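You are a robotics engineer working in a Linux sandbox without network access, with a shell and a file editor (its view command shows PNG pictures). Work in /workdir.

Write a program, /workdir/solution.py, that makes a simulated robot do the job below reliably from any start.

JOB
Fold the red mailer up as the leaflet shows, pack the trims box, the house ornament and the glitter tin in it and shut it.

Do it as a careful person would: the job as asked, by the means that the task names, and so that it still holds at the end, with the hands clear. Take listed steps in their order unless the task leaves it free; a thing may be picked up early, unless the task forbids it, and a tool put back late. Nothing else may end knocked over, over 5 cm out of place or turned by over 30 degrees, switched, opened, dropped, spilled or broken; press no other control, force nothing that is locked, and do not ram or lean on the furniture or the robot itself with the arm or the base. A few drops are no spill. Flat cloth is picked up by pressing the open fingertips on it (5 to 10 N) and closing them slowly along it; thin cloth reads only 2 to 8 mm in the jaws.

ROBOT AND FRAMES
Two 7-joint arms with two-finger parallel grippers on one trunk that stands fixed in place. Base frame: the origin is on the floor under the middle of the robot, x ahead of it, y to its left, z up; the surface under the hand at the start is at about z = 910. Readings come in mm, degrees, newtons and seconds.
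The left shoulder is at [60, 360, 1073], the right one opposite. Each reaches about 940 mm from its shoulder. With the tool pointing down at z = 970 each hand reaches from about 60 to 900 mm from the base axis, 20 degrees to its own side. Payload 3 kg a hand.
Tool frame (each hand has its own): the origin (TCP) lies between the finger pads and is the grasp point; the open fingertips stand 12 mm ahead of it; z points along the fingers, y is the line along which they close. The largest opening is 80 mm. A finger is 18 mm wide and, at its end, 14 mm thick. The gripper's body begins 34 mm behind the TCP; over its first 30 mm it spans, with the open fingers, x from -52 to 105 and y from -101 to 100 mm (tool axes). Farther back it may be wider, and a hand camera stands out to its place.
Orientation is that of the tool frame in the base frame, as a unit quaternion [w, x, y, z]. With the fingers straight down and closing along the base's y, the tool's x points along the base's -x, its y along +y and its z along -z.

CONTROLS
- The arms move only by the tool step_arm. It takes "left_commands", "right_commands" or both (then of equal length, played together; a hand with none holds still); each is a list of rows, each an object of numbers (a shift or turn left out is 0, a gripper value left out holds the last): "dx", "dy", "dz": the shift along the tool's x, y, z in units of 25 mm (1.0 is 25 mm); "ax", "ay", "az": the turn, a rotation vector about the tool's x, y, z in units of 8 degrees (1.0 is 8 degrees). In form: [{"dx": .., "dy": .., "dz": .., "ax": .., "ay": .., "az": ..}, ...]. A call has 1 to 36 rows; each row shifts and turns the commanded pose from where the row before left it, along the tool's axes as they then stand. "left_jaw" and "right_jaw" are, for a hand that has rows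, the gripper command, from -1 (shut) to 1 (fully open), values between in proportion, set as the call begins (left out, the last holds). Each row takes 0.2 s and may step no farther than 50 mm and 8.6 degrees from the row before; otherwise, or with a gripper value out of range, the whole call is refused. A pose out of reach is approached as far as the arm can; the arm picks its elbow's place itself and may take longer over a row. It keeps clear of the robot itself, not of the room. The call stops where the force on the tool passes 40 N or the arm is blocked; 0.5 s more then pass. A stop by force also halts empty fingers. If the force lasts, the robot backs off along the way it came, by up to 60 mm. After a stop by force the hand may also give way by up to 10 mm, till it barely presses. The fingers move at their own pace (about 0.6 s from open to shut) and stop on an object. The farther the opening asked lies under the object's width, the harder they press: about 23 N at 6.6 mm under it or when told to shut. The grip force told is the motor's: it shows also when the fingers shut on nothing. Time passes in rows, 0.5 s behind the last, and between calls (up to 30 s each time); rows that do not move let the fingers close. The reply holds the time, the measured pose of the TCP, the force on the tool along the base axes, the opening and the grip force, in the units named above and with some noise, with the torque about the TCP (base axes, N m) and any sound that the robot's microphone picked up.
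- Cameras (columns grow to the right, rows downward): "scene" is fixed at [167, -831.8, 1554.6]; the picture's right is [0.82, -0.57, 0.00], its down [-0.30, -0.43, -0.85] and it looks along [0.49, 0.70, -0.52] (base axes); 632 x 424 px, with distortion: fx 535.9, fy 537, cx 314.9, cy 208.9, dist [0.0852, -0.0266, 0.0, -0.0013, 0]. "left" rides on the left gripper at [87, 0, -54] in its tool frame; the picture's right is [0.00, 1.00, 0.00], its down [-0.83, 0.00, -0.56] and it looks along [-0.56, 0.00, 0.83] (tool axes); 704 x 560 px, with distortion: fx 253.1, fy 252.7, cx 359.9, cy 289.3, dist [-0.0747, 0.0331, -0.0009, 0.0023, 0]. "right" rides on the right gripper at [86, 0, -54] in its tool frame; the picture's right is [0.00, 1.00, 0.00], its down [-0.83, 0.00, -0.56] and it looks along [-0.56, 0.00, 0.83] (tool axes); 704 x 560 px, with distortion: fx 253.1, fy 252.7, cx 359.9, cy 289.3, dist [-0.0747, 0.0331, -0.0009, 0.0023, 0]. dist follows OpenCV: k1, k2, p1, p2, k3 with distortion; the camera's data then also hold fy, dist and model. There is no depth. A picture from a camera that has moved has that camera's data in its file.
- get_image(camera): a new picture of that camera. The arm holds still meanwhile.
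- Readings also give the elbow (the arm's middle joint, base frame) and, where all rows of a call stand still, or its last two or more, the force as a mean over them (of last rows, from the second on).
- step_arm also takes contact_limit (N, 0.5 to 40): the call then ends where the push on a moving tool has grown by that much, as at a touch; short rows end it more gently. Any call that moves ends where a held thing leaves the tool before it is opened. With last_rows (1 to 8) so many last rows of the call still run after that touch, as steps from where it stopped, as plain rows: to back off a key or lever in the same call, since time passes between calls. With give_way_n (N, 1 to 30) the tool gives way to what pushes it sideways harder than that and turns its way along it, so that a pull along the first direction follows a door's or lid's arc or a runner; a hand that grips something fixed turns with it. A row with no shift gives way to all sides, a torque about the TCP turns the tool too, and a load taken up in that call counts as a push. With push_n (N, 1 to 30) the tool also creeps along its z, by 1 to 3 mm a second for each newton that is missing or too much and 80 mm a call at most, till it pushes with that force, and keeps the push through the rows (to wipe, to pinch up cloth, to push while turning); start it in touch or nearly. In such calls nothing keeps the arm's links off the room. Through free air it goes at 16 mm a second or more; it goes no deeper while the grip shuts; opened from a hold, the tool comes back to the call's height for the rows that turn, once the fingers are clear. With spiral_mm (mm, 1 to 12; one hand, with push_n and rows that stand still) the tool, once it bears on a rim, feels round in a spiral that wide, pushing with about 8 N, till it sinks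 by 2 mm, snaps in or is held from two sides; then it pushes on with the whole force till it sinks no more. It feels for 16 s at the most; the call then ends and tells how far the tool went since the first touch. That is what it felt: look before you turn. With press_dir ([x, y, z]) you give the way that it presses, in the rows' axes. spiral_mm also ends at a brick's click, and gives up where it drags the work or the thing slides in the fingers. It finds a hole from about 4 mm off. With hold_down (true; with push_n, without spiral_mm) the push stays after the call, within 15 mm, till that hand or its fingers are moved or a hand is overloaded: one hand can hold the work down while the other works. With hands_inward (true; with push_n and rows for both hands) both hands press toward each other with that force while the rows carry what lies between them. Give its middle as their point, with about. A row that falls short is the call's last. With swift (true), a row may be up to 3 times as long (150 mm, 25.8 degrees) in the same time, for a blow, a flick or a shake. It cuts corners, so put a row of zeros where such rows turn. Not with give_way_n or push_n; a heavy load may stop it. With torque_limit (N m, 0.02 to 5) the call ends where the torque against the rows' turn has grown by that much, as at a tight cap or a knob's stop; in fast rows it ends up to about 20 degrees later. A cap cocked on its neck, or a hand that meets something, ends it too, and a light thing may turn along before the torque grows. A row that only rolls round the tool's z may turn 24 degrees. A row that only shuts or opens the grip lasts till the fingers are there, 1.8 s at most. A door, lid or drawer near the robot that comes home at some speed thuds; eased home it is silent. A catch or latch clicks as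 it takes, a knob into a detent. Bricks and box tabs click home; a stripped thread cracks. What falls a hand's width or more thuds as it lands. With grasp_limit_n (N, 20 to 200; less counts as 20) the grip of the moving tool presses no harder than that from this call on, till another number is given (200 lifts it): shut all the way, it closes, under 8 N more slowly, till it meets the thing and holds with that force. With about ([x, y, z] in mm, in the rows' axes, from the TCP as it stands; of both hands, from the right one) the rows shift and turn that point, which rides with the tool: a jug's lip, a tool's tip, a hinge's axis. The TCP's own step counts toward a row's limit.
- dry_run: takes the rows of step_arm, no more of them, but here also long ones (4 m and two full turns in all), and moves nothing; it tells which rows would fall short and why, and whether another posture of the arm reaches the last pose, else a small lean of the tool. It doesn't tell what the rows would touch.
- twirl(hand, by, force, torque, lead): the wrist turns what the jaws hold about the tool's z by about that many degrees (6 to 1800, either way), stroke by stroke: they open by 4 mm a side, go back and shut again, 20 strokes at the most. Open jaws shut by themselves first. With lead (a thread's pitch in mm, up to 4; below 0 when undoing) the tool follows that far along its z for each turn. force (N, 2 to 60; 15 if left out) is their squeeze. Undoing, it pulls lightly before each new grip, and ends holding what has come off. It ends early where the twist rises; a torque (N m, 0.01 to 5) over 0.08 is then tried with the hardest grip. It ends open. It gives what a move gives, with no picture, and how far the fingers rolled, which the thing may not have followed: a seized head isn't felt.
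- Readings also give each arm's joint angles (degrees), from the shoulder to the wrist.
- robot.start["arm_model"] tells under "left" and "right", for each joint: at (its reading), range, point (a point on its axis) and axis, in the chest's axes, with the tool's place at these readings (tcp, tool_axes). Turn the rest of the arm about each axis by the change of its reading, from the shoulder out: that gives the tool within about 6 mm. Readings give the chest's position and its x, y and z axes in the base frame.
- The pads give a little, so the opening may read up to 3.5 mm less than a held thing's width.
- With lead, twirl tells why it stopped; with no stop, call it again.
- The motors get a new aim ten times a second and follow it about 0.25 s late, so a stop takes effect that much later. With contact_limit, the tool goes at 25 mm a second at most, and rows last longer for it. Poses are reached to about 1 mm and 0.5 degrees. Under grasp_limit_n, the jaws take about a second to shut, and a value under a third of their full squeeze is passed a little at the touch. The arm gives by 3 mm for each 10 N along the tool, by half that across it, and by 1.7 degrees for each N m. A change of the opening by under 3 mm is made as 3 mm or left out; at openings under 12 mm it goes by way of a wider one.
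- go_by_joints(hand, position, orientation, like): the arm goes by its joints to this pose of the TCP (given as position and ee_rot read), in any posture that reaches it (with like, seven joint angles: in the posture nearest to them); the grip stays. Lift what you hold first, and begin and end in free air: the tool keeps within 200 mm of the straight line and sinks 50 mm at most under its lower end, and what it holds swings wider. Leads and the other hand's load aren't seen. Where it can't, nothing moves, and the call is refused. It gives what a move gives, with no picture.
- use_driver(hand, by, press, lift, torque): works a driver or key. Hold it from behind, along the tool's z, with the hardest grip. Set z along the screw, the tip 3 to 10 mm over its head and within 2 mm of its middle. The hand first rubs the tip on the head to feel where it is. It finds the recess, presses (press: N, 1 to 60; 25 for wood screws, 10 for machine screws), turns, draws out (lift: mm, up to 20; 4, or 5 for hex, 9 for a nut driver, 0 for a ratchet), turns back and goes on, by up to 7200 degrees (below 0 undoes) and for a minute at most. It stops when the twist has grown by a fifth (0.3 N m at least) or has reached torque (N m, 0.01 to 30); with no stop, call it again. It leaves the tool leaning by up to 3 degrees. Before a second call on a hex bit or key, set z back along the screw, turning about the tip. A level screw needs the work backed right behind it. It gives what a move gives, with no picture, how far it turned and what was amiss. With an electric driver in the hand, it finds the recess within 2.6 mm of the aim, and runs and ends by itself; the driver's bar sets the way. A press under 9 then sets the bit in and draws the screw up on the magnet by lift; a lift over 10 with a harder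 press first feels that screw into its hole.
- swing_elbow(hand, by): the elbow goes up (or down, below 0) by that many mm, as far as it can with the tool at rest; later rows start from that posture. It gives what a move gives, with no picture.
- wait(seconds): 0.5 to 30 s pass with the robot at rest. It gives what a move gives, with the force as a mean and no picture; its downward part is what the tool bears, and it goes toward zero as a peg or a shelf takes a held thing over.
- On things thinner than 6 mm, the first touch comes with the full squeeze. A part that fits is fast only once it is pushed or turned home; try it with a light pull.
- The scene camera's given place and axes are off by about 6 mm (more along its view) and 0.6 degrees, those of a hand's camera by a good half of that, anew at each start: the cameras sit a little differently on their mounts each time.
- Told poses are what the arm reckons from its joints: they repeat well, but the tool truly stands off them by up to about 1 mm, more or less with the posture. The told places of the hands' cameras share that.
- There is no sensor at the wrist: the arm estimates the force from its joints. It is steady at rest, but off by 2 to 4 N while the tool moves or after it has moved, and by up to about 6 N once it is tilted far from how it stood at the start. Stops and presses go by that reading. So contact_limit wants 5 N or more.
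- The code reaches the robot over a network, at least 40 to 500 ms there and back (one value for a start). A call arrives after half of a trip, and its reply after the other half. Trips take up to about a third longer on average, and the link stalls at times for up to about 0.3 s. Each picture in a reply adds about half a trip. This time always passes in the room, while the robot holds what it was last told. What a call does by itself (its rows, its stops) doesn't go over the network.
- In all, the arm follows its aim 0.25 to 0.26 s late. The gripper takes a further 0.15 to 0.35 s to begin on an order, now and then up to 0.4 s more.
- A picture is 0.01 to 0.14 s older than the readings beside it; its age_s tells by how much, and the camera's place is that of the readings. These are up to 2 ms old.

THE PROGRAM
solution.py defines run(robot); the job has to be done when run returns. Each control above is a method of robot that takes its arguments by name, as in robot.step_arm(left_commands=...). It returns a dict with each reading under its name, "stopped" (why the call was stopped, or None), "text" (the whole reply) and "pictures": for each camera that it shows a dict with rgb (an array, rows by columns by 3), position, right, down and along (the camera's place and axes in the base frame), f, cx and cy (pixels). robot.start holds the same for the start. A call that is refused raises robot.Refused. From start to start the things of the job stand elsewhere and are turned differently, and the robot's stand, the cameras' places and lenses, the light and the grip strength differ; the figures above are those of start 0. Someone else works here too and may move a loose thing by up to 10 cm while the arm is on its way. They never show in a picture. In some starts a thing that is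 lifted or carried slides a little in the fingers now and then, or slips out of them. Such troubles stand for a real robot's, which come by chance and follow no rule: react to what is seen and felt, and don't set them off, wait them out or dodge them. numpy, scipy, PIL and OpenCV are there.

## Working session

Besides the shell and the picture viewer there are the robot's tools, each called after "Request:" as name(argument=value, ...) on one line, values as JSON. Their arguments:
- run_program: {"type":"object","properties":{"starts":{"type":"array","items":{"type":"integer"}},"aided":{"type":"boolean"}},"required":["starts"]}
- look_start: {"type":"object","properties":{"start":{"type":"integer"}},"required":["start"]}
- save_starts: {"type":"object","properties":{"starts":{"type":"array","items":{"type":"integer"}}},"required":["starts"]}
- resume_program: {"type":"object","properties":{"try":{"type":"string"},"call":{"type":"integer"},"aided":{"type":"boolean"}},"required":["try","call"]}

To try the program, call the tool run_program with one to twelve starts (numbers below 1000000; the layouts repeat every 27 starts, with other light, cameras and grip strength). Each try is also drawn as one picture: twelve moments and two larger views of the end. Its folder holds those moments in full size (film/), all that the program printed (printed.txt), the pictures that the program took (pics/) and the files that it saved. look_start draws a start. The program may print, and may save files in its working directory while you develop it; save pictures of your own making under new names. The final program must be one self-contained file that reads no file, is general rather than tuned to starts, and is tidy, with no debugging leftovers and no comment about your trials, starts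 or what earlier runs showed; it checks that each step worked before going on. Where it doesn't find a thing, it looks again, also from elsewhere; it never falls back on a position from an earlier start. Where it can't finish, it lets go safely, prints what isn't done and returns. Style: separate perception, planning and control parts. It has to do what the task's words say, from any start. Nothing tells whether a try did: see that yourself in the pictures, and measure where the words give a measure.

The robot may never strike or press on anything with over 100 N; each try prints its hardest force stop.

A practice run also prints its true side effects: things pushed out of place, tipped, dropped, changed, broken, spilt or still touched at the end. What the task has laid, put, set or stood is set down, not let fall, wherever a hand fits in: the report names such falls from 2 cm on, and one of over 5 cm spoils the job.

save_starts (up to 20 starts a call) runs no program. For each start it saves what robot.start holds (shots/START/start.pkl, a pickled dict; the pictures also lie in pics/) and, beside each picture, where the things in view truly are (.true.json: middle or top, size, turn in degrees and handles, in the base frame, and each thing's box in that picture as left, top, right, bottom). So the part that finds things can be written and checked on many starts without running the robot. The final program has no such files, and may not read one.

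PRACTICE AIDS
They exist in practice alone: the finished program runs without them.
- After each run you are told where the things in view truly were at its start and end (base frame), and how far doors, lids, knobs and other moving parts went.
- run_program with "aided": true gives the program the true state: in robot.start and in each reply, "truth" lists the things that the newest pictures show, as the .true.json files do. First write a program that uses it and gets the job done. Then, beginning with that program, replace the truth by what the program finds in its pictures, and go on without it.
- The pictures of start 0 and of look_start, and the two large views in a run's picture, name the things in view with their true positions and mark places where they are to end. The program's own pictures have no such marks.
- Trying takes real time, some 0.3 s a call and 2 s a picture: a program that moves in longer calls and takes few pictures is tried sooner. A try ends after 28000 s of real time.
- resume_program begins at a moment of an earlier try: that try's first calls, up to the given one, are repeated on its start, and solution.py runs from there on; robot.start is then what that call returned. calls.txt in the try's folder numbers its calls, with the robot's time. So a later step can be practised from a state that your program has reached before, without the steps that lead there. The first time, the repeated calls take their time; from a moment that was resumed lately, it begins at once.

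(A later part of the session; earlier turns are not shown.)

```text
truly, at the start (base frame, mm): red mailer middle [682.0, 165.0, 911.0], turned 37.0 degrees; trims box middle [817.0, -158.0, 919.0], turned 36.0 degrees; red mailer inside top [679.0, 169.0, 913.0], turned 37.0 degrees; house ornament middle [577.0, -154.0, 919.0], turned 165.0 degrees; glitter tin middle [672.0, -57.0, 919.0], turned 79.0 degrees; red door gable middle [552.0, -350.0, 975.0], turned -135.0 degrees; red mailer left lid wing middle [488.0, 238.0, 911.0], turned to 0.0 degrees (shut 90.0, open 0.0); blue window gable middle [581.0, -380.0, 975.0], turned -135.0 degrees; red mailer left back ear middle [535.0, 164.0, 911.0], turned to 0.0 degrees (shut 90.0, open 0.0); window wall middle [522.0, -320.0, 949.0], turned -135.0 degrees; snowy tree middle [615.0, -257.0, 957.0], turned -90.0 degrees; window wall middle [492.0, -290.0, 949.0], turned -135.0 degrees; red mailer lid middle [578.0, 305.0, 911.0], turned to -0.0 degrees (shut 90.0, open 0.0); snowy tree middle [668.0, -310.0, 957.0], turned -90.0 degrees; red mailer tuck flap middle [528.0, 372.0, 911.0], turned to -0.0 degrees (shut 90.0, open 0.0); red mailer back wall middle [629.0, 236.0, 911.0], turned to -0.0 degrees (shut 90.0, open 0.0)
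truly, at the end (base frame, mm): red mailer left wall top middle [577.0, 196.0, 980.0], turned to 90.2 degrees (shut 90.0, open 0.0); red mailer right wall top middle [579.0, 6.0, 980.0], turned to 88.2 degrees (shut 90.0, open 0.0); red mailer left front ear middle [546.0, 196.0, 944.0], turned to 89.5 degrees (shut 90.0, open 0.0); red mailer right front ear middle [548.0, 6.0, 944.0], turned to 89.5 degrees (shut 90.0, open 0.0); red mailer left lid wing middle [578.0, 188.0, 953.0], turned to 90.5 degrees (shut 90.0, open 0.0); red mailer left outer wall middle [577.0, 200.0, 946.0], turned to 89.6 degrees (shut 90.0, open 0.0); red mailer right lid wing middle [580.0, 14.0, 953.0], turned to 90.1 degrees (shut 90.0, open 0.0); red mailer left inner wall middle [577.0, 192.0, 946.0], turned to 89.2 degrees (shut 90.0, open 0.0); red mailer right outer wall middle [579.0, 3.0, 946.0], turned to 89.6 degrees (shut 90.0, open 0.0); red mailer right inner wall middle [579.0, 10.0, 946.0], turned to 91.2 degrees (shut 90.0, open 0.0); red mailer lid middle [578.0, 101.0, 978.0], turned to 90.8 degrees (shut 90.0, open 0.0); red mailer front wall middle [523.0, 100.0, 945.0], turned to 89.3 degrees (shut 90.0, open 0.0); red mailer tuck flap middle [526.0, 100.0, 945.0], turned to 88.8 degrees (shut 90.0, open 0.0); red mailer back wall middle [631.0, 102.0, 946.0], turned to 91.1 degrees (shut 90.0, open 0.0); window wall middle [492.0, -290.0, 949.0], turned -135.0 degrees; snowy tree middle [615.0, -257.0, 957.0], turned -90.0 degrees
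truly, parts that move: red mailer left lid wing turns from 90 (shut) to 0 (open) degrees: 0 at the start, -1.4 to 171.4 on the way, 90.5 at the end; red mailer left back ear turns from 90 (shut) to 0 (open) degrees: 0 at the start, -27 to 136.1 on the way, 89.5 at the end; red mailer lid turns from 90 (shut) to 0 (open) degrees: -0 at the start, -6.8 to 90.8 on the way, 90.8 at the end; red mailer tuck flap turns from 90 (shut) to 0 (open) degrees: -0 at the start, -0 to 110.9 on the way, 88.8 at the end; red mailer back wall turns from 90 (shut) to 0 (open) degrees: -0 at the start, -0.6 to 148.4 on the way, 91.1 at the end; red mailer left front ear turns from 90 (shut) to 0 (open) degrees: -0 at the start, -28 to 123.7 on the way, 89.5 at the end; red mailer right lid wing turns from 90 (shut) to 0 (open) degrees: 0 at the start, -1 to 170.1 on the way, 90.1 at the end; red mailer left outer wall turns from 90 (shut) to 0 (open) degrees: -0 at the start, -0.9 to 90.4 on the way, 89.6 at the end
The mailer is folded, packed and shut.

start 52: the program ran to its end; ended at 1029 s after 674 calls; force stops 0; side effects: none; picture: runs/118_start52/film.png
truly, at the start (base frame, mm): red mailer middle [532.0, 155.0, 911.0], turned -90.0 degrees; trims box middle [792.0, -54.0, 919.0], turned -21.0 degrees; red mailer inside top [536.0, 155.0, 913.0], turned -90.0 degrees; house ornament middle [600.0, -148.0, 919.0], turned -112.0 degrees; glitter tin middle [696.0, -150.0, 919.0], turned 128.0 degrees; window wall middle [442.0, -290.0, 949.0], turned -135.0 degrees; window wall middle [472.0, -320.0, 949.0], turned -135.0 degrees; snowy tree middle [565.0, -257.0, 957.0], turned -90.0 degrees; red door gable middle [502.0, -350.0, 975.0],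 turned -135.0 degrees; blue window gable middle [531.0, -379.0, 975.0], turned -135.0 degrees; wall holder middle [487.0, -335.0, 919.0], turned -135.0 degrees; snowy tree middle [618.0, -310.0, 957.0], turned -90.0 degrees; red mailer right inner wall middle [531.0, -51.0, 911.0], turned to 0.0 degrees (shut 90.0, open 0.0); red mailer right wall top middle [531.0, -15.0, 911.0], turned to 0.0 degrees (shut 90.0, open 0.0); red mailer left back ear middle [619.0, 274.0, 911.0], turned to 0.0 degrees (shut 90.0, open 0.0); red mailer back wall middle [620.0, 155.0, 911.0], turned to -0.0 degrees (shut 90.0, open 0.0)
truly, at the end (base frame, mm): red mailer right wall top middle [551.0, 4.0, 980.0], turned to 88.7 degrees (shut 90.0, open 0.0); red mailer left wall top middle [550.0, 195.0, 980.0], turned to 89.2 degrees (shut 90.0, open 0.0); red mailer right front ear middle [521.0, 4.0, 944.0], turned to 89.5 degrees (shut 90.0, open 0.0); red mailer left front ear middle [520.0, 194.0, 944.0], turned to 89.5 degrees (shut 90.0, open 0.0); red mailer right lid wing middle [553.0, 13.0, 953.0], turned to 91.3 degrees (shut 90.0, open 0.0); red mailer left lid wing middle [552.0, 186.0, 953.0], turned to 90.1 degrees (shut 90.0, open 0.0); red mailer right outer wall middle [551.0, 1.0, 946.0], turned to 89.6 degrees (shut 90.0, open 0.0); red mailer left outer wall middle [550.0, 198.0, 946.0], turned to 89.6 degrees (shut 90.0, open 0.0); red mailer right inner wall middle [551.0, 8.0, 946.0], turned to 90.7 degrees (shut 90.0, open 0.0); red mailer left inner wall middle [550.0, 191.0, 946.0], turned to 90.2 degrees (shut 90.0, open 0.0); red mailer lid middle [551.0, 99.0, 978.0], turned to 90.9 degrees (shut 90.0, open 0.0); red mailer front wall middle [496.0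, 99.0, 945.0], turned to 89.2 degrees (shut 90.0, open 0.0); red mailer tuck flap middle [499.0, 99.0, 945.0], turned to 88.8 degrees (shut 90.0, open 0.0); window wall middle [442.0, -290.0, 949.0], turned -135.0 degrees; snowy tree middle [565.0, -257.0, 957.0], turned -90.0 degrees; window wall middle [472.0, -320.0, 949.0], turned -135.0 degrees
truly, parts that move: red mailer right inner wall turns from 90 (shut) to 0 (open) degrees: 0 at the start, 0 to 111 on the way, 90.7 at the end; red mailer right wall top turns from 90 (shut) to 0 (open) degrees: 0 at the start, -0.6 to 98.5 on the way, 88.7 at the end; red mailer left back ear turns from 90 (shut) to 0 (open) degrees: 0 at the start, -22 to 134.3 on the way, 89.5 at the end; red mailer back wall turns from 90 (shut) to 0 (open) degrees: -0 at the start, -0.1 to 146.6 on the way, 91.1 at the end; red mailer right back ear turns from 90 (shut) to 0 (open) degrees: 0 at the start, -22 to 134.1 on the way, 89.5 at the end; red mailer left wall top turns from 90 (shut) to 0 (open) degrees: 0 at the start, 0 to 99 on the way, 89.2 at the end; red mailer right outer wall turns from 90 (shut) to 0 (open) degrees: -0 at the start, -0.5 to 90.4 on the way, 89.6 at the end; red mailer left outer wall turns from 90 (shut) to 0 (open) degrees: -0 at the start, -0.1 to 90.3 on the way, 89.6 at the end
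The mailer is folded, packed and shut.

start 53: the program ran to its end; ended at 1076 s after 700 calls; force stops 0; side effects: none; picture: runs/118_start53/film.png
truly, at the start (base frame, mm): red mailer middle [614.0, 129.0, 911.0], turned -149.0 degrees; trims box middle [603.0, -234.0, 919.0], turned 175.0 degrees; red mailer inside top [616.0, 125.0, 913.0], turned -149.0 degrees; house ornament middle [493.0, -201.0, 919.0], turned 75.0 degrees; glitter tin middle [701.0, -198.0, 919.0], turned -92.0 degrees; dishwasher tablet middle [570.0, 360.0, 917.0], turned -66.0 degrees; red mailer left front ear middle [671.0, 264.0, 911.0], turned to -0.0 degrees (shut 90.0, open 0.0); red mailer front wall middle [569.0, 204.0, 911.0], turned to 0.0 degrees (shut 90.0, open 0.0); dishwasher tablet middle [585.0, 420.0, 917.0], turned -78.0 degrees; red mailer left outer wall middle [727.0, 197.0, 911.0], turned to -0.0 degrees (shut 90.0, open 0.0); snowy tree middle [515.0, -357.0, 957.0], turned -90.0 degrees; red mailer left wall top middle [759.0, 216.0, 911.0], turned to 0.0 degrees (shut 90.0, open 0.0); red mailer right front ear middle [467.0, 142.0, 911.0], turned to -0.0 degrees (shut 90.0, open 0.0); window wall middle [392.0, -390.0, 949.0], turned -135.0 degrees; red door gable middle [452.0, -450.0, 975.0], turned -135.0 degrees; window wall middle [422.0, -420.0, 949.0], turned -135.0 degrees
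truly, at the end (base frame, mm): red mailer right wall top middle [519.0, -5.0, 980.0], turned to 89.0 degrees (shut 90.0, open 0.0); red mailer left wall top middle [520.0, 185.0, 980.0], turned to 88.9 degrees (shut 90.0, open 0.0); red mailer right lid wing middle [521.0, 3.0, 952.0], turned to 91.3 degrees (shut 90.0, open 0.0); red mailer left lid wing middle [521.0, 176.0, 952.0], turned to 90.9 degrees (shut 90.0, open 0.0); red mailer right outer wall middle [519.0, -9.0, 946.0], turned to 89.6 degrees (shut 90.0, open 0.0); red mailer left outer wall middle [520.0, 188.0, 946.0], turned to 89.6 degrees (shut 90.0, open 0.0); red mailer right inner wall middle [519.0, -2.0, 946.0], turned to 90.4 degrees (shut 90.0, open 0.0); red mailer left inner wall middle [520.0, 181.0, 946.0], turned to 90.5 degrees (shut 90.0, open 0.0); red mailer lid middle [520.0, 90.0, 977.0], turned to 91.2 degrees (shut 90.0, open 0.0); red mailer front wall middle [465.0, 90.0, 945.0], turned to 89.3 degrees (shut 90.0, open 0.0); dishwasher tablet middle [570.0, 360.0, 917.0], turned -66.0 degrees; dishwasher tablet middle [585.0, 420.0, 917.0], turned -78.0 degrees; dishwasher program dial middle [403.0, 315.0, 797.0], turned to 0.0 degrees (shut 0.0, open 240.0); dishwasher tablet middle [570.0, 480.0, 917.0], turned -90.0 degrees; dishwasher start button middle [412.0, 32.0, 791.0], slid to -0.0 (shut 0.0, open 2.0); snowy tree middle [515.0, -357.0, 957.0], turned -90.0 degrees
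truly, parts that move: red mailer left front ear turns from 90 (shut) to 0 (open) degrees: -0 at the start, -29 to 124.4 on the way, 89.5 at the end; red mailer front wall turns from 90 (shut) to 0 (open) degrees: 0 at the start, 0 to 147.7 on the way, 89.3 at the end; red mailer left outer wall turns from 90 (shut) to 0 (open) degrees: -0 at the start, -0.1 to 90.4 on the way, 89.6 at the end; red mailer left wall top turns from 90 (shut) to 0 (open) degrees: 0 at the start, 0 to 99.2 on the way, 88.9 at the end; red mailer right front ear turns from 90 (shut) to 0 (open) degrees: -0 at the start, -29 to 125 on the way, 89.5 at the end; red mailer right lid wing turns from 90 (shut) to 0 (open) degrees: 0 at the start, -1.3 to 171.1 on the way, 91.3 at the end; red mailer lid turns from 90 (shut) to 0 (open) degrees: -0 at the start, -7.3 to 91.2 on the way, 91.2 at the end; red mailer right back ear turns from 90 (shut) to 0 (open) degrees: 0 at the start, -27.6 to 133.3 on the way, 89.5 at the end
The mailer is folded, packed and shut.

start 54: the program ran to its end; ended at 1043 s after 647 calls; force stops 0; side effects: none; picture: runs/118_start54/film.png
truly, at the start (base frame, mm): red mailer middle [593.0, 109.0, 911.0], turned -66.0 degrees; trims box middle [669.0, -227.0, 919.0], turned 82.0 degrees; red mailer inside top [596.0, 111.0, 913.0], turned -66.0 degrees; house ornament middle [480.0, -78.0, 919.0], turned -33.0 degrees; glitter tin middle [473.0, -224.0, 919.0], turned 100.0 degrees; snowy tree middle [568.0, -360.0, 957.0], turned -90.0 degrees; blue window gable middle [481.0, -429.0, 975.0], turned -135.0 degrees; red door gable middle [452.0, -400.0, 975.0], turned -135.0 degrees; snowy tree middle [515.0, -307.0, 957.0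], turned -90.0 degrees; window wall middle [422.0, -370.0, 949.0], turned -135.0 degrees; wall holder middle [437.0, -385.0, 919.0], turned -135.0 degrees; window wall middle [392.0, -340.0, 949.0], turned -135.0 degrees; red mailer left front ear middle [466.0, 183.0, 911.0], turned to -0.0 degrees (shut 90.0, open 0.0); red mailer left outer wall middle [539.0, 230.0, 911.0], turned to -0.0 degrees (shut 90.0, open 0.0); red mailer left wall top middle [524.0, 264.0, 911.0], turned to 0.0 degrees (shut 90.0, open 0.0); red mailer front wall middle [512.0, 74.0, 911.0], turned to 0.0 degrees (shut 90.0, open 0.0)
truly, at the end (base frame, mm): red mailer right wall top middle [519.0, 5.0, 980.0], turned to 88.7 degrees (shut 90.0, open 0.0); red mailer left wall top middle [517.0, 195.0, 979.0], turned to 93.3 degrees (shut 90.0, open 0.0); red mailer right front ear middle [488.0, 5.0, 944.0], turned to 89.5 degrees (shut 90.0, open 0.0); red mailer right lid wing middle [520.0, 14.0, 952.0], turned to 91.2 degrees (shut 90.0, open 0.0); red mailer left lid wing middle [519.0, 186.0, 952.0], turned to 91.7 degrees (shut 90.0, open 0.0); red mailer right outer wall middle [519.0, 2.0, 946.0], turned to 89.6 degrees (shut 90.0, open 0.0); red mailer left outer wall middle [517.0, 199.0, 946.0], turned to 89.6 degrees (shut 90.0, open 0.0); red mailer right inner wall middle [519.0, 9.0, 946.0], turned to 90.7 degrees (shut 90.0, open 0.0); red mailer left inner wall middle [517.0, 192.0, 946.0], turned to 86.1 degrees (shut 90.0, open 0.0); red mailer lid middle [518.0, 100.0, 977.0], turned to 91.2 degrees (shut 90.0, open 0.0); red mailer front wall middle [464.0, 100.0, 945.0], turned to 89.3 degrees (shut 90.0, open 0.0); red mailer tuck flap middle [467.0, 100.0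, 945.0], turned to 88.4 degrees (shut 90.0, open 0.0); red mailer back wall middle [571.0, 100.0, 946.0], turned to 91.0 degrees (shut 90.0, open 0.0); dishwasher tablet middle [570.0, 410.0, 917.0], turned -66.0 degrees; window wall middle [392.0, -340.0, 949.0], turned -135.0 degrees; snowy tree middle [515.0, -307.0, 957.0], turned -90.0 degrees
truly, parts that move: red mailer left front ear turns from 90 (shut) to 0 (open) degrees: -0 at the start, -28 to 126.1 on the way, 89.5 at the end; red mailer left outer wall turns from 90 (shut) to 0 (open) degrees: -0 at the start, -0 to 90.4 on the way, 89.6 at the end; red mailer left wall top turns from 90 (shut) to 0 (open) degrees: 0 at the start, 0 to 99.4 on the way, 93.3 at the end; red mailer front wall turns from 90 (shut) to 0 (open) degrees: 0 at the start, 0 to 147.5 on the way, 89.3 at the end; red mailer right outer wall turns from 90 (shut) to 0 (open) degrees: -0 at the start, -1 to 90.4 on the way, 89.6 at the end; red mailer left back ear turns from 90 (shut) to 0 (open) degrees: 0 at the start, -27.1 to 137.2 on the way, 89.5 at the end; red mailer right wall top turns from 90 (shut) to 0 (open) degrees: 0 at the start, -0.5 to 98.8 on the way, 88.7 at the end; red mailer right front ear turns from 90 (shut) to 0 (open) degrees: -0 at the start, -28 to 126.7 on the way, 89.5 at the end
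The mailer is folded, packed and shut.

start 55: the program ran to its end; ended at 1409 s after 805 calls; force stops 0; side effects: none; picture: runs/118_start55/film.png
truly, at the start (base frame, mm): red mailer middle [615.0, 42.0, 911.0], turned -70.0 degrees; trims box middle [830.0, -233.0, 919.0], turned 9.0 degrees; red mailer inside top [619.0, 43.0, 913.0], turned -70.0 degrees; house ornament middle [814.0, -134.0, 919.0], turned -63.0 degrees; glitter tin middle [602.0, -238.0, 919.0], turned 59.0 degrees; window wall middle [492.0, -440.0, 949.0], turned -135.0 degrees; red mailer left front ear middle [493.0, 123.0, 911.0], turned to -0.0 degrees (shut 90.0, open 0.0); window wall middle [522.0, -470.0, 949.0], turned -135.0 degrees; snowy tree middle [615.0, -407.0, 957.0], turned -90.0 degrees; red mailer left outer wall middle [569.0, 166.0, 911.0], turned to -0.0 degrees (shut 90.0, open 0.0); red mailer front wall middle [533.0, 11.0, 911.0], turned to -0.0 degrees (shut 90.0, open 0.0); red door gable middle [552.0, -500.0, 975.0], turned -135.0 degrees; red mailer left wall top middle [556.0, 201.0, 911.0], turned to 0.0 degrees (shut 90.0, open 0.0); red mailer left inner wall middle [544.0, 236.0, 911.0], turned to 0.0 degrees (shut 90.0, open 0.0); wall holder middle [537.0, -485.0, 919.0], turned -135.0 degrees; red mailer left back ear middle [655.0, 183.0, 911.0], turned to 0.0 degrees (shut 90.0, open 0.0)
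truly, at the end (base frame, mm): red mailer right wall top middle [583.0, -39.0, 980.0], turned to 89.1 degrees (shut 90.0, open 0.0); red mailer left wall top middle [574.0, 151.0, 979.0], turned to 93.2 degrees (shut 90.0, open 0.0); red mailer right front ear middle [553.0, -40.0, 944.0], turned to 89.5 degrees (shut 90.0, open 0.0); red mailer left front ear middle [544.0, 150.0, 944.0], turned to 89.5 degrees (shut 90.0, open 0.0); red mailer right lid wing middle [585.0, -30.0, 952.0], turned to 91.8 degrees (shut 90.0, open 0.0); red mailer right outer wall middle [583.0, -42.0, 946.0], turned to 89.6 degrees (shut 90.0, open 0.0); red mailer left lid wing middle [577.0, 140.0, 953.0], turned to 98.4 degrees (shut 90.0, open 0.0); red mailer left outer wall middle [574.0, 155.0, 946.0], turned to 89.6 degrees (shut 90.0, open 0.0); red mailer right inner wall middle [583.0, -35.0, 946.0], turned to 90.3 degrees (shut 90.0, open 0.0); red mailer left inner wall middle [574.0, 148.0, 946.0], turned to 86.2 degrees (shut 90.0, open 0.0); red mailer lid middle [579.0, 56.0, 977.0], turned to 91.5 degrees (shut 90.0, open 0.0); red mailer front wall middle [524.0, 54.0, 945.0], turned to 89.3 degrees (shut 90.0, open 0.0); red mailer tuck flap middle [527.0, 54.0, 945.0], turned to 88.1 degrees (shut 90.0, open 0.0); dishwasher tablet middle [670.0, 310.0, 917.0], turned -66.0 degrees; dishwasher program dial middle [503.0, 265.0, 797.0], turned to 0.0 degrees (shut 0.0, open 240.0); dishwasher tablet middle [685.0, 370.0, 917.0], turned -78.0 degrees
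truly, parts that move: red mailer left front ear turns from 90 (shut) to 0 (open) degrees: -0 at the start, -27.9 to 124.9 on the way, 89.5 at the end; red mailer left outer wall turns from 90 (shut) to 0 (open) degrees: -0 at the start, -0 to 90.4 on the way, 89.6 at the end; red mailer front wall turns from 90 (shut) to 0 (open) degrees: -0 at the start, -0 to 147.3 on the way, 89.3 at the end; red mailer left wall top turns from 90 (shut) to 0 (open) degrees: 0 at the start, 0 to 99 on the way, 93.2 at the end; red mailer left inner wall turns from 90 (shut) to 0 (open) degrees: 0 at the start, 0 to 110.8 on the way, 86.2 at the end; red mailer left back ear turns from 90 (shut) to 0 (open) degrees: 0 at the start, -30.9 to 136.4 on the way, 89.5 at the end; red mailer right outer wall turns from 90 (shut) to 0 (open) degrees: -0 at the start, -0.9 to 90.3 on the way, 89.6 at the end; red mailer right front ear turns from 90 (shut) to 0 (open) degrees: -0 at the start, -27.9 to 125.7 on the way, 89.5 at the end
Trying to raise the back wall: the left hand missed the card.
Trying to fold the lid's wings: the left wing stands at 73 degrees.
Trying to shut the lid: the lid stands at 79 degrees.
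The mailer is folded, packed and shut.

start 56: the program ran to its end; ended at 1204 s after 666 calls; force stops 0; side effects: none; picture: runs/118_start56/film.png
truly, at the start (base frame, mm): red mailer middle [630.0, 126.0, 911.0], turned -92.0 degrees; trims box middle [798.0, -95.0, 919.0], turned 25.0 degrees; red mailer inside top [634.0, 126.0, 913.0], turned -92.0 degrees; house ornament middle [500.0, -160.0, 919.0], turned -166.0 degrees; glitter tin middle [640.0, -185.0, 919.0], turned -36.0 degrees; red door gable middle [502.0, -350.0, 975.0], turned -135.0 degrees; window wall middle [442.0, -290.0, 949.0], turned -135.0 degrees; window wall middle [472.0, -320.0, 949.0], turned -135.0 degrees; blue window gable middle [531.0, -380.0, 975.0], turned -135.0 degrees; snowy tree middle [565.0, -257.0, 957.0], turned -90.0 degrees; wall holder middle [487.0, -335.0, 919.0], turned -135.0 degrees; snowy tree middle [618.0, -310.0, 957.0], turned -90.0 degrees; red mailer left front ear middle [546.0, 248.0, 911.0], turned to -0.0 degrees (shut 90.0, open 0.0); red mailer left outer wall middle [633.0, 259.0, 911.0], turned to -0.0 degrees (shut 90.0, open 0.0); red mailer left wall top middle [634.0, 296.0, 911.0], turned to 0.0 degrees (shut 90.0, open 0.0); red mailer left inner wall middle [636.0, 333.0, 911.0], turned to 0.0 degrees (shut 90.0, open 0.0)
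truly, at the end (base frame, mm): red mailer right wall top middle [573.0, 5.0, 980.0], turned to 89.6 degrees (shut 90.0, open 0.0); red mailer left wall top middle [572.0, 195.0, 980.0], turned to 88.8 degrees (shut 90.0, open 0.0); red mailer left front ear middle [542.0, 195.0, 944.0], turned to 89.5 degrees (shut 90.0, open 0.0); red mailer right lid wing middle [575.0, 14.0, 952.0], turned to 91.6 degrees (shut 90.0, open 0.0); red mailer right outer wall middle [573.0, 1.0, 946.0], turned to 89.6 degrees (shut 90.0, open 0.0); red mailer left lid wing middle [574.0, 185.0, 952.0], turned to 93.2 degrees (shut 90.0, open 0.0); red mailer right inner wall middle [573.0, 8.0, 946.0], turned to 89.8 degrees (shut 90.0, open 0.0); red mailer left outer wall middle [572.0, 198.0, 946.0], turned to 89.6 degrees (shut 90.0, open 0.0); red mailer left inner wall middle [572.0, 191.0, 946.0], turned to 90.6 degrees (shut 90.0, open 0.0); red mailer lid middle [573.0, 100.0, 977.0], turned to 91.3 degrees (shut 90.0, open 0.0); red mailer front wall middle [518.0, 99.0, 945.0], turned to 89.3 degrees (shut 90.0, open 0.0); window wall middle [442.0, -290.0, 949.0], turned -135.0 degrees; snowy tree middle [565.0, -257.0, 957.0], turned -90.0 degrees; window wall middle [472.0, -320.0, 949.0], turned -135.0 degrees; dishwasher tablet middle [620.0, 460.0, 917.0], turned -66.0 degrees; red door gable middle [502.0, -350.0, 975.0], turned -135.0 degrees
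truly, parts that move: red mailer left front ear turns from 90 (shut) to 0 (open) degrees: -0 at the start, -33.7 to 124.2 on the way, 89.5 at the end; red mailer left outer wall turns from 90 (shut) to 0 (open) degrees: -0 at the start, -0 to 90.3 on the way, 89.6 at the end; red mailer left wall top turns from 90 (shut) to 0 (open) degrees: 0 at the start, 0 to 98.5 on the way, 88.8 at the end; red mailer left inner wall turns from 90 (shut) to 0 (open) degrees: 0 at the start, 0 to 111 on the way, 90.6 at the end; red mailer right outer wall turns from 90 (shut) to 0 (open) degrees: -0 at the start, -1.6 to 90.4 on the way, 89.6 at the end; red mailer right wall top turns from 90 (shut) to 0 (open) degrees: 0 at the start, -0.6 to 99.2 on the way, 89.6 at the end; red mailer right inner wall turns from 90 (shut) to 0 (open) degrees: 0 at the start, 0 to 106.5 on the way, 89.8 at the end; red mailer right back ear turns from 90 (shut) to 0 (open) degrees: 0 at the start, -26.9 to 134.1 on the way, 89.5 at the end
The mailer is folded, packed and shut.

start 57: the program ran to its end; ended at 1069 s after 690 calls; force stops 0; side effects: none; picture: runs/118_start57/film.png
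truly, at the start (base frame, mm): red mailer middle [544.0, 33.0, 911.0], turned -87.0 degrees; trims box middle [801.0, -124.0, 919.0], turned 152.0 degrees; red mailer inside top [548.0, 33.0, 913.0], turned -87.0 degrees; house ornament middle [611.0, -285.0, 919.0], turned -99.0 degrees; glitter tin middle [794.0, -245.0, 919.0], turned 31.0 degrees; red mailer left outer wall middle [538.0, 165.0, 911.0], turned to -0.0 degrees (shut 90.0, open 0.0); red mailer left wall top middle [536.0, 202.0, 911.0], turned to 0.0 degrees (shut 90.0, open 0.0); red mailer left front ear middle [452.0, 147.0, 911.0], turned to -0.0 degrees (shut 90.0, open 0.0); red mailer left back ear middle [625.0, 156.0, 911.0], turned to 0.0 degrees (shut 90.0, open 0.0); red mailer left inner wall middle [534.0, 239.0, 911.0], turned to 0.0 degrees (shut 90.0, open 0.0); red mailer front wall middle [457.0, 28.0, 911.0], turned to -0.0 degrees (shut 90.0, open 0.0); snowy tree middle [565.0, -357.0, 957.0], turned -90.0 degrees; red mailer back wall middle [632.0, 37.0, 911.0], turned to -0.0 degrees (shut 90.0, open 0.0); red door gable middle [502.0, -450.0, 975.0], turned -135.0 degrees; window wall middle [442.0, -390.0, 949.0], turned -135.0 degrees; window wall middle [472.0, -420.0, 949.0], turned -135.0 degrees
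truly, at the end (base frame, mm): red mailer left wall top middle [570.0, 173.0, 980.0], turned to 89.4 degrees (shut 90.0, open 0.0); red mailer right wall top middle [575.0, -17.0, 980.0], turned to 88.5 degrees (shut 90.0, open 0.0); red mailer left front ear middle [540.0, 172.0, 944.0], turned to 89.5 degrees (shut 90.0, open 0.0); red mailer left lid wing middle [572.0, 164.0, 953.0], turned to 91.8 degrees (shut 90.0, open 0.0); red mailer right lid wing middle [576.0, -9.0, 953.0], turned to 91.0 degrees (shut 90.0, open 0.0); red mailer left outer wall middle [570.0, 176.0, 946.0], turned to 89.6 degrees (shut 90.0, open 0.0); red mailer right outer wall middle [575.0, -21.0, 946.0], turned to 89.6 degrees (shut 90.0, open 0.0); red mailer left inner wall middle [570.0, 169.0, 946.0], turned to 90.0 degrees (shut 90.0, open 0.0); red mailer right inner wall middle [575.0, -13.0, 946.0], turned to 90.9 degrees (shut 90.0, open 0.0); red mailer lid middle [573.0, 78.0, 978.0], turned to 90.9 degrees (shut 90.0, open 0.0); red mailer front wall middle [518.0, 76.0, 945.0], turned to 89.3 degrees (shut 90.0, open 0.0); red mailer tuck flap middle [521.0, 77.0, 945.0], turned to 88.7 degrees (shut 90.0, open 0.0); dishwasher tablet middle [620.0, 360.0, 917.0], turned -66.0 degrees; dishwasher tablet middle [635.0, 420.0, 917.0], turned -78.0 degrees; dishwasher program dial middle [453.0, 315.0, 797.0], turned to 0.0 degrees (shut 0.0, open 240.0); snowy tree middle [565.0, -357.0, 957.0], turned -90.0 degrees
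truly, parts that move: red mailer left outer wall turns from 90 (shut) to 0 (open) degrees: -0 at the start, -0 to 90.4 on the way, 89.6 at the end; red mailer left wall top turns from 90 (shut) to 0 (open) degrees: 0 at the start, 0 to 99.4 on the way, 89.4 at the end; red mailer left front ear turns from 90 (shut) to 0 (open) degrees: -0 at the start, -29.1 to 125.7 on the way, 89.5 at the end; red mailer left back ear turns from 90 (shut) to 0 (open) degrees: 0 at the start, -24.3 to 132.9 on the way, 89.5 at the end; red mailer left inner wall turns from 90 (shut) to 0 (open) degrees: 0 at the start, 0 to 108.5 on the way, 90 at the end; red mailer front wall turns from 90 (shut) to 0 (open) degrees: -0 at the start, -0 to 147.7 on the way, 89.3 at the end; red mailer back wall turns from 90 (shut) to 0 (open) degrees: -0 at the start, -0.1 to 147.5 on the way, 91.1 at the end; red mailer right wall top turns from 90 (shut) to 0 (open) degrees: 0 at the start, -0.5 to 98.7 on the way, 88.5 at the end
The mailer is folded, packed and shut.

start 58: the program ran to its end; ended at 996 s after 607 calls; force stops 0; side effects: none; picture: runs/118_start58/film.png
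truly, at the start (base frame, mm): red mailer middle [636.0, 121.0, 911.0], turned -96.0 degrees; trims box middle [799.0, -124.0, 919.0], turned -98.0 degrees; red mailer inside top [640.0, 120.0, 913.0], turned -96.0 degrees; house ornament middle [598.0, -211.0, 919.0], turned -33.0 degrees; glitter tin middle [725.0, -208.0, 919.0], turned -158.0 degrees; red mailer front wall middle [548.0, 130.0, 911.0], turned to 0.0 degrees (shut 90.0, open 0.0); red mailer left front ear middle [562.0, 248.0, 911.0], turned to -0.0 degrees (shut 90.0, open 0.0); snowy tree middle [615.0, -307.0, 957.0], turned -90.0 degrees; window wall middle [492.0, -340.0, 949.0], turned -135.0 degrees; red door gable middle [552.0, -400.0, 975.0], turned -135.0 degrees; window wall middle [522.0, -370.0, 949.0], turned -135.0 degrees; blue window gable middle [581.0, -430.0, 975.0], turned -135.0 degrees; red mailer left outer wall middle [650.0, 252.0, 911.0], turned to -0.0 degrees (shut 90.0, open 0.0); snowy tree middle [668.0, -360.0, 957.0], turned -90.0 degrees; red mailer right front ear middle [537.0, 12.0, 911.0], turned to -0.0 degrees (shut 90.0, open 0.0); red mailer left wall top middle [654.0, 289.0, 911.0], turned to 0.0 degrees (shut 90.0, open 0.0)
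truly, at the end (base frame, mm): red mailer right wall top middle [579.0, 5.0, 980.0], turned to 88.7 degrees (shut 90.0, open 0.0); red mailer left wall top middle [578.0, 195.0, 979.0], turned to 91.9 degrees (shut 90.0, open 0.0); red mailer left front ear middle [547.0, 195.0, 944.0], turned to 89.5 degrees (shut 90.0, open 0.0); red mailer right lid wing middle [580.0, 14.0, 953.0], turned to 92.1 degrees (shut 90.0, open 0.0); red mailer left lid wing middle [579.0, 186.0, 953.0], turned to 92.3 degrees (shut 90.0, open 0.0); red mailer right outer wall middle [579.0, 1.0, 946.0], turned to 89.6 degrees (shut 90.0, open 0.0); red mailer left outer wall middle [578.0, 198.0, 946.0], turned to 89.6 degrees (shut 90.0, open 0.0); red mailer right inner wall middle [579.0, 9.0, 946.0], turned to 90.7 degrees (shut 90.0, open 0.0); red mailer left inner wall middle [578.0, 191.0, 946.0], turned to 87.5 degrees (shut 90.0, open 0.0); red mailer lid middle [579.0, 100.0, 978.0], turned to 90.5 degrees (shut 90.0, open 0.0); red mailer front wall middle [524.0, 99.0, 945.0], turned to 89.3 degrees (shut 90.0, open 0.0); red mailer tuck flap middle [527.0, 99.0, 946.0], turned to 89.1 degrees (shut 90.0, open 0.0); red mailer back wall middle [632.0, 100.0, 946.0], turned to 91.0 degrees (shut 90.0, open 0.0); dishwasher tablet middle [670.0, 410.0, 917.0], turned -66.0 degrees; window wall middle [492.0, -340.0, 949.0], turned -135.0 degrees; snowy tree middle [615.0, -307.0, 957.0], turned -90.0 degrees
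truly, parts that move: red mailer front wall turns from 90 (shut) to 0 (open) degrees: 0 at the start, 0 to 147.3 on the way, 89.3 at the end; red mailer left front ear turns from 90 (shut) to 0 (open) degrees: -0 at the start, -27.9 to 127.1 on the way, 89.5 at the end; red mailer left outer wall turns from 90 (shut) to 0 (open) degrees: -0 at the start, -0.1 to 90.3 on the way, 89.6 at the end; red mailer right front ear turns from 90 (shut) to 0 (open) degrees: -0 at the start, -27.9 to 125.4 on the way, 89.5 at the end; red mailer left wall top turns from 90 (shut) to 0 (open) degrees: 0 at the start, 0 to 99 on the way, 91.9 at the end; red mailer right wall top turns from 90 (shut) to 0 (open) degrees: 0 at the start, -0.4 to 98.8 on the way, 88.7 at the end; red mailer right outer wall turns from 90 (shut) to 0 (open) degrees: -0 at the start, -1.5 to 90.4 on the way, 89.6 at the end; red mailer right inner wall turns from 90 (shut) to 0 (open) degrees: 0 at the start, 0 to 109.9 on the way, 90.7 at the end
The mailer is folded, packed and shut.

start 59: the program ran to its end; ended at 916 s after 634 calls; force stops 0; side effects: none; picture: runs/118_start59/film.png
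truly, at the start (base frame, mm): red mailer middle [684.0, 62.0, 911.0], turned 21.0 degrees; trims box middle [745.0, -137.0, 919.0], turned 99.0 degrees; red mailer inside top [683.0, 66.0, 913.0], turned 21.0 degrees; house ornament middle [531.0, -139.0, 919.0], turned -147.0 degrees; glitter tin middle [637.0, -220.0, 919.0], turned 6.0 degrees; red mailer lid middle [622.0, 225.0, 911.0], turned to -0.0 degrees (shut 90.0, open 0.0); blue window gable middle [531.0, -430.0, 975.0], turned -135.0 degrees; red door gable middle [502.0, -400.0, 975.0], turned -135.0 degrees; red mailer back wall middle [653.0, 145.0, 911.0], turned to -0.0 degrees (shut 90.0, open 0.0); red mailer tuck flap middle [592.0, 303.0, 911.0], turned to -0.0 degrees (shut 90.0, open 0.0); snowy tree middle [618.0, -360.0, 957.0], turned -90.0 degrees; red mailer left lid wing middle [517.0, 185.0, 911.0], turned to 0.0 degrees (shut 90.0, open 0.0); snowy tree middle [565.0, -307.0, 957.0], turned -90.0 degrees; red mailer right lid wing middle [727.0, 265.0, 911.0], turned to 0.0 degrees (shut 90.0, open 0.0); window wall middle [472.0, -370.0, 949.0], turned -135.0 degrees; red mailer left back ear middle [542.0, 101.0, 911.0], turned to 0.0 degrees (shut 90.0, open 0.0)
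truly, at the end (base frame, mm): red mailer right wall top middle [556.0, 2.0, 980.0], turned to 87.9 degrees (shut 90.0, open 0.0); red mailer left wall top middle [553.0, 193.0, 980.0], turned to 88.6 degrees (shut 90.0, open 0.0); red mailer left front ear middle [523.0, 192.0, 944.0], turned to 89.5 degrees (shut 90.0, open 0.0); red mailer right lid wing middle [558.0, 11.0, 952.0], turned to 90.7 degrees (shut 90.0, open 0.0); red mailer right outer wall middle [556.0, -1.0, 946.0], turned to 89.6 degrees (shut 90.0, open 0.0); red mailer left lid wing middle [555.0, 184.0, 952.0], turned to 90.5 degrees (shut 90.0, open 0.0); red mailer right inner wall middle [556.0, 6.0, 946.0], turned to 91.5 degrees (shut 90.0, open 0.0); red mailer left outer wall middle [553.0, 196.0, 946.0], turned to 89.6 degrees (shut 90.0, open 0.0); red mailer left inner wall middle [553.0, 189.0, 946.0], turned to 90.8 degrees (shut 90.0, open 0.0); red mailer lid middle [555.0, 97.0, 977.0], turned to 91.5 degrees (shut 90.0, open 0.0); red mailer front wall middle [500.0, 96.0, 945.0], turned to 89.3 degrees (shut 90.0, open 0.0); dishwasher tablet middle [620.0, 410.0, 917.0], turned -66.0 degrees; window wall middle [442.0, -340.0, 949.0], turned -135.0 degrees; snowy tree middle [565.0, -307.0, 957.0], turned -90.0 degrees; window wall middle [472.0, -370.0, 949.0], turned -135.0 degrees; dishwasher program dial middle [453.0, 365.0, 797.0], turned to 0.0 degrees (shut 0.0, open 240.0)
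truly, parts that move: red mailer lid turns from 90 (shut) to 0 (open) degrees: -0 at the start, -6.9 to 91.5 on the way, 91.5 at the end; red mailer back wall turns from 90 (shut) to 0 (open) degrees: -0 at the start, -0.1 to 147.6 on the way, 91 at the end; red mailer tuck flap turns from 90 (shut) to 0 (open) degrees: -0 at the start, -0 to 112.8 on the way, 88.1 at the end; red mailer left lid wing turns from 90 (shut) to 0 (open) degrees: 0 at the start, -0.7 to 172 on the way, 90.5 at the end; red mailer right lid wing turns from 90 (shut) to 0 (open) degrees: 0 at the start, -1.1 to 172 on the way, 90.7 at the end; red mailer left back ear turns from 90 (shut) to 0 (open) degrees: 0 at the start, -24.2 to 135.7 on the way, 89.5 at the end; red mailer left front ear turns from 90 (shut) to 0 (open) degrees: -0 at the start, -27.9 to 127.1 on the way, 89.5 at the end; red mailer left outer wall turns from 90 (shut) to 0 (open) degrees: -0 at the start, -0.2 to 90.3 on the way, 89.6 at the end
The mailer is folded, packed and shut.
```

View /workdir/runs/118_start50/film.png

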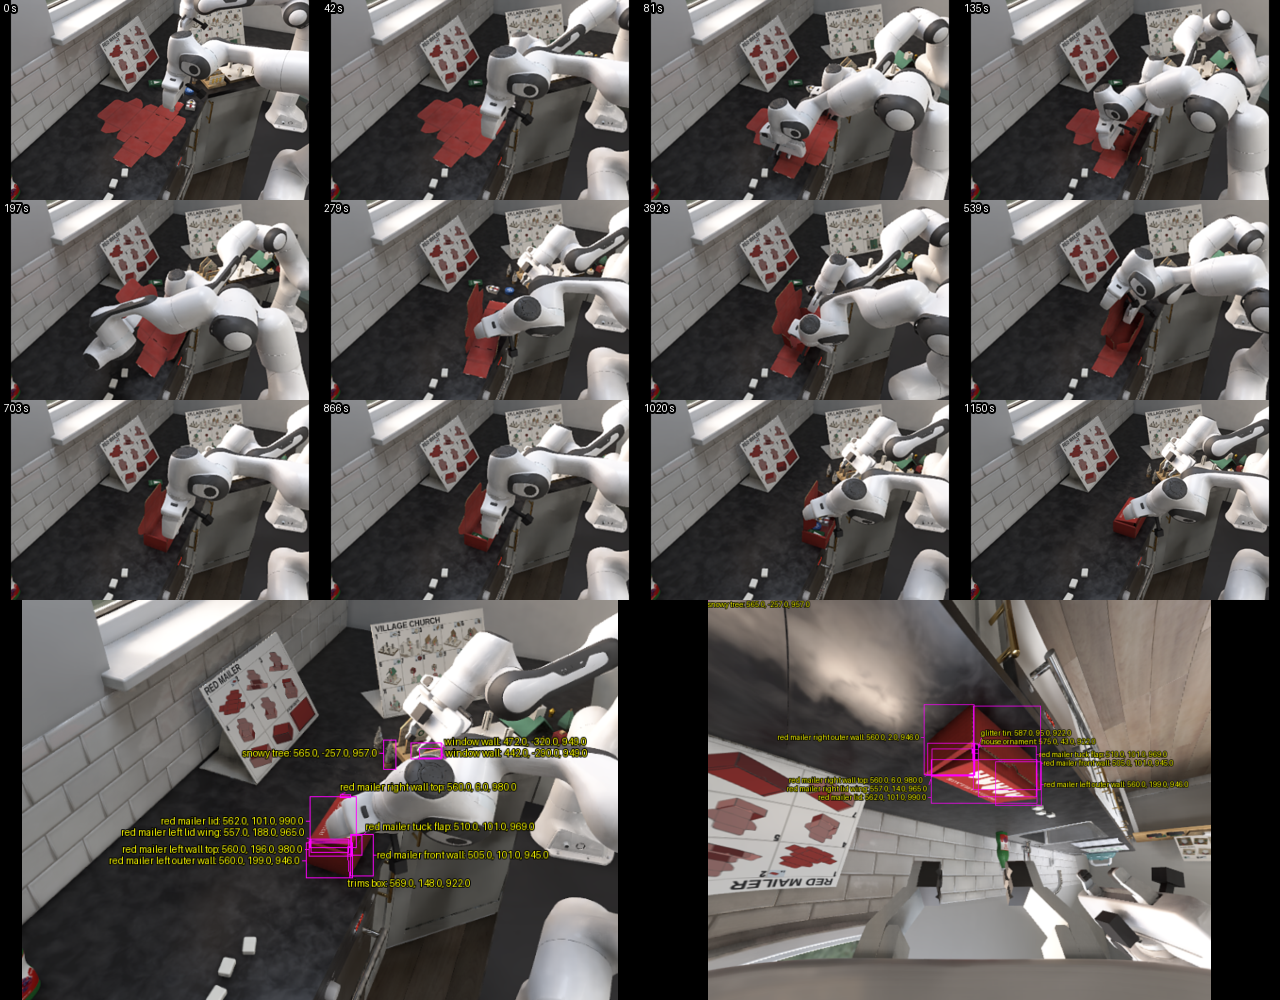

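```bash
cd /workdir; ls runs/118_start50 runs/118_start50/pics | head -30; tail -45 runs/118_start50/calls.txt | cut -c1-200; cat src/p4_poses.py | sed -n 120,185p
```

```text
runs/118_start50:
calls.txt
film
film.png
pics
printed.txt
solution.py

runs/118_start50/pics:
000_left.json
000_left.png
000_right.json
000_right.png
000_scene.json
000_scene.png
003_right.json
003_right.png
004_left.json
004_left.png
008_right.json
008_right.png
009_left.json
009_left.png
013_right.json
013_right.png
014_left.json
014_left.png
015_scene.json
015_scene.png
019_right.json
682 1065.2 s dry_run
683 1069.5 s step_arm
684 1069.7 s dry_run
685 1072.2 s step_arm
686 1074.1 s step_arm
687 1075.2 s step_arm
688 1077.3 s step_arm
689 1077.5 s dry_run
690 1078.6 s step_arm
691 1078.8 s dry_run
692 1083.5 s step_arm
693 1085.8 s go_by_joints
694 1086.0 s dry_run
695 1093.1 s step_arm
696 1093.3 s get_image
697 1093.6 s get_image
698 1094.1 s dry_run
699 1096.8 s step_arm
700 1097.0 s dry_run
701 1099.5 s step_arm
702 1099.7 s dry_run
703 1105.9 s step_arm
704 1106.1 s dry_run
705 1108.0 s step_arm
706 1108.2 s get_image
707 1109.3 s step_arm
708 1111.0 s step_arm
709 1112.8 s step_arm
710 1113.9 s step_arm
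711 1114.1 s dry_run
712 1122.0 s step_arm
713 1122.2 s dry_run
714 1130.1 s step_arm
715 1131.2 s step_arm
716 1131.4 s dry_run
717 1133.9 s step_arm
718 1136.0 s step_arm
719 1136.2 s dry_run
720 1137.3 s step_arm
721 1137.5 s dry_run
722 1141.8 s step_arm
723 1142.0 s dry_run
724 1149.3 s step_arm
725 1149.5 s get_image
726 1149.8 s get_image
    """The shut fingers behind the top of the upright lid, which leans with the back wall."""
    return placed((35, BACK_V + CARD / 2 + 206 * cos(angle) / sin(angle), 207), downward(-90, 28), REAR_PAD)


SIDE_HOLD = placed((95.5, -32, 56), downward(-90, 28))      # leans away from the lid's folded flaps


def wing_press(angle):
    """The tip of one open finger on the outside of the wing of the upright lid."""
    wing = folded(("back", np.interp(angle, (60, 120), (89.5, 87.5))),
                  ("lid", np.interp(angle, (0, 15, 60, 110, 170), (0, 4, 2, -3, -9))), ("wing", angle))
    axes = downward(-90, np.interp(angle, (0, 140), (0, 40)), -18)
    tip = np.array(corners((-HALF_FINGER, HALF_FINGER), (OPEN / 2, OPEN / 2 + FINGER), (TIP,)))
    stand_off = (apply(axes, tip - tip.mean(0)) @ wing[:3, 2]).max()
    point = apply(wing, (WING_U + np.interp(angle, (0, 90), (42, 36)), LID_V + 56, -stand_off))
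    return placed(point, axes, tip.mean(0))


def tuck_pinch(lid, angle):
    """The tuck flap between the fingers, which come from the front rather than from straight above."""
    axes = turn("x", max(15 - lid - angle, 0)) @ pointing((0, -1, 0), (1, 0, 0))
    return folded(("back", 89), ("lid", lid), ("tuck", angle)) @ placed((0, TUCK_V + 44, CARD / 2), axes)


STRADDLE = 36.0                                  # the opening with which the fingers take the lid's corner


def tuck_steer(lid, angle):
    """The front finger on the tuck flap. As that folds, the rear one comes to lie on the lid."""
    tuck = folded(("back", 89), ("lid", lid), ("tuck", angle))
    axes = downward(0, 0, max(lid + angle / 2 - 91, 12))
    tip = np.array([(0, STRADDLE / 2, TIP), (0, STRADDLE / 2 + FINGER, TIP)])
    stand_off = (apply(axes, tip - tip[0]) @ tuck[:3, 2]).max()
    return placed(apply(tuck, (0, TUCK_V + 31, -stand_off)), axes, tip[0])


def lid_press(angle):
    """The rear finger on top of the lid, while the front one moves out in front of the box."""
    point = apply(folded(("back", 89), ("lid", angle)), (0, TUCK_V - np.interp(angle, (64, 78), (31, 17)), 0))
    return placed(point, downward(0, 0, np.interp(angle, (64, 74), (29, 8))), (0, -STRADDLE / 2, TIP))


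def closing_stroke(lid, tuck):
    """From a lid and a tuck flap at these angles to the shut box, with the flap inside the front wall."""
    folding = [(lid - 2 + (51 - lid) * k, tuck - 3 + (118 - tuck) * k * (0.8 + 0.2 * k)) for k in sweep(0, 1, 1 / 24)]
    entering = [(49 + 15 * k, 115 - 3 * k) for k in sweep(0.1, 1, 0.1)]
    return [*itertools.starmap(tuck_steer, folding + entering),
            *map(lid_press, (*sweep(65, 77, 1.5), *sweep(78, 93, 0.9)))]


def fold_reached(pose, tool_point, wall):
    """How far the "front" or "back" wall is folded while that point of the tool presses on it."""
    _, v, z = apply(pose, tool_point)
    return bearing(v - BACK_V if wall == "back" else FRONT_V - v, z - CARD / 2) + 1.5


SLOTS = {"trims box": -1, "house ornament": 1, "glitter tin": 0}
SLOT_U = 55.5


def slot_pose(side):
    """Where a thing is let go. The hand is wider than the box, so it leans in for the outer two,
    which come to stand on their inner edges."""
    if not side:
        return shift(0, -2, 21.3)
    return turn("y", -20 * side, (29 * side, 0, CARD)) @ shift(54 * side, 3, CARD + 3.5)
```

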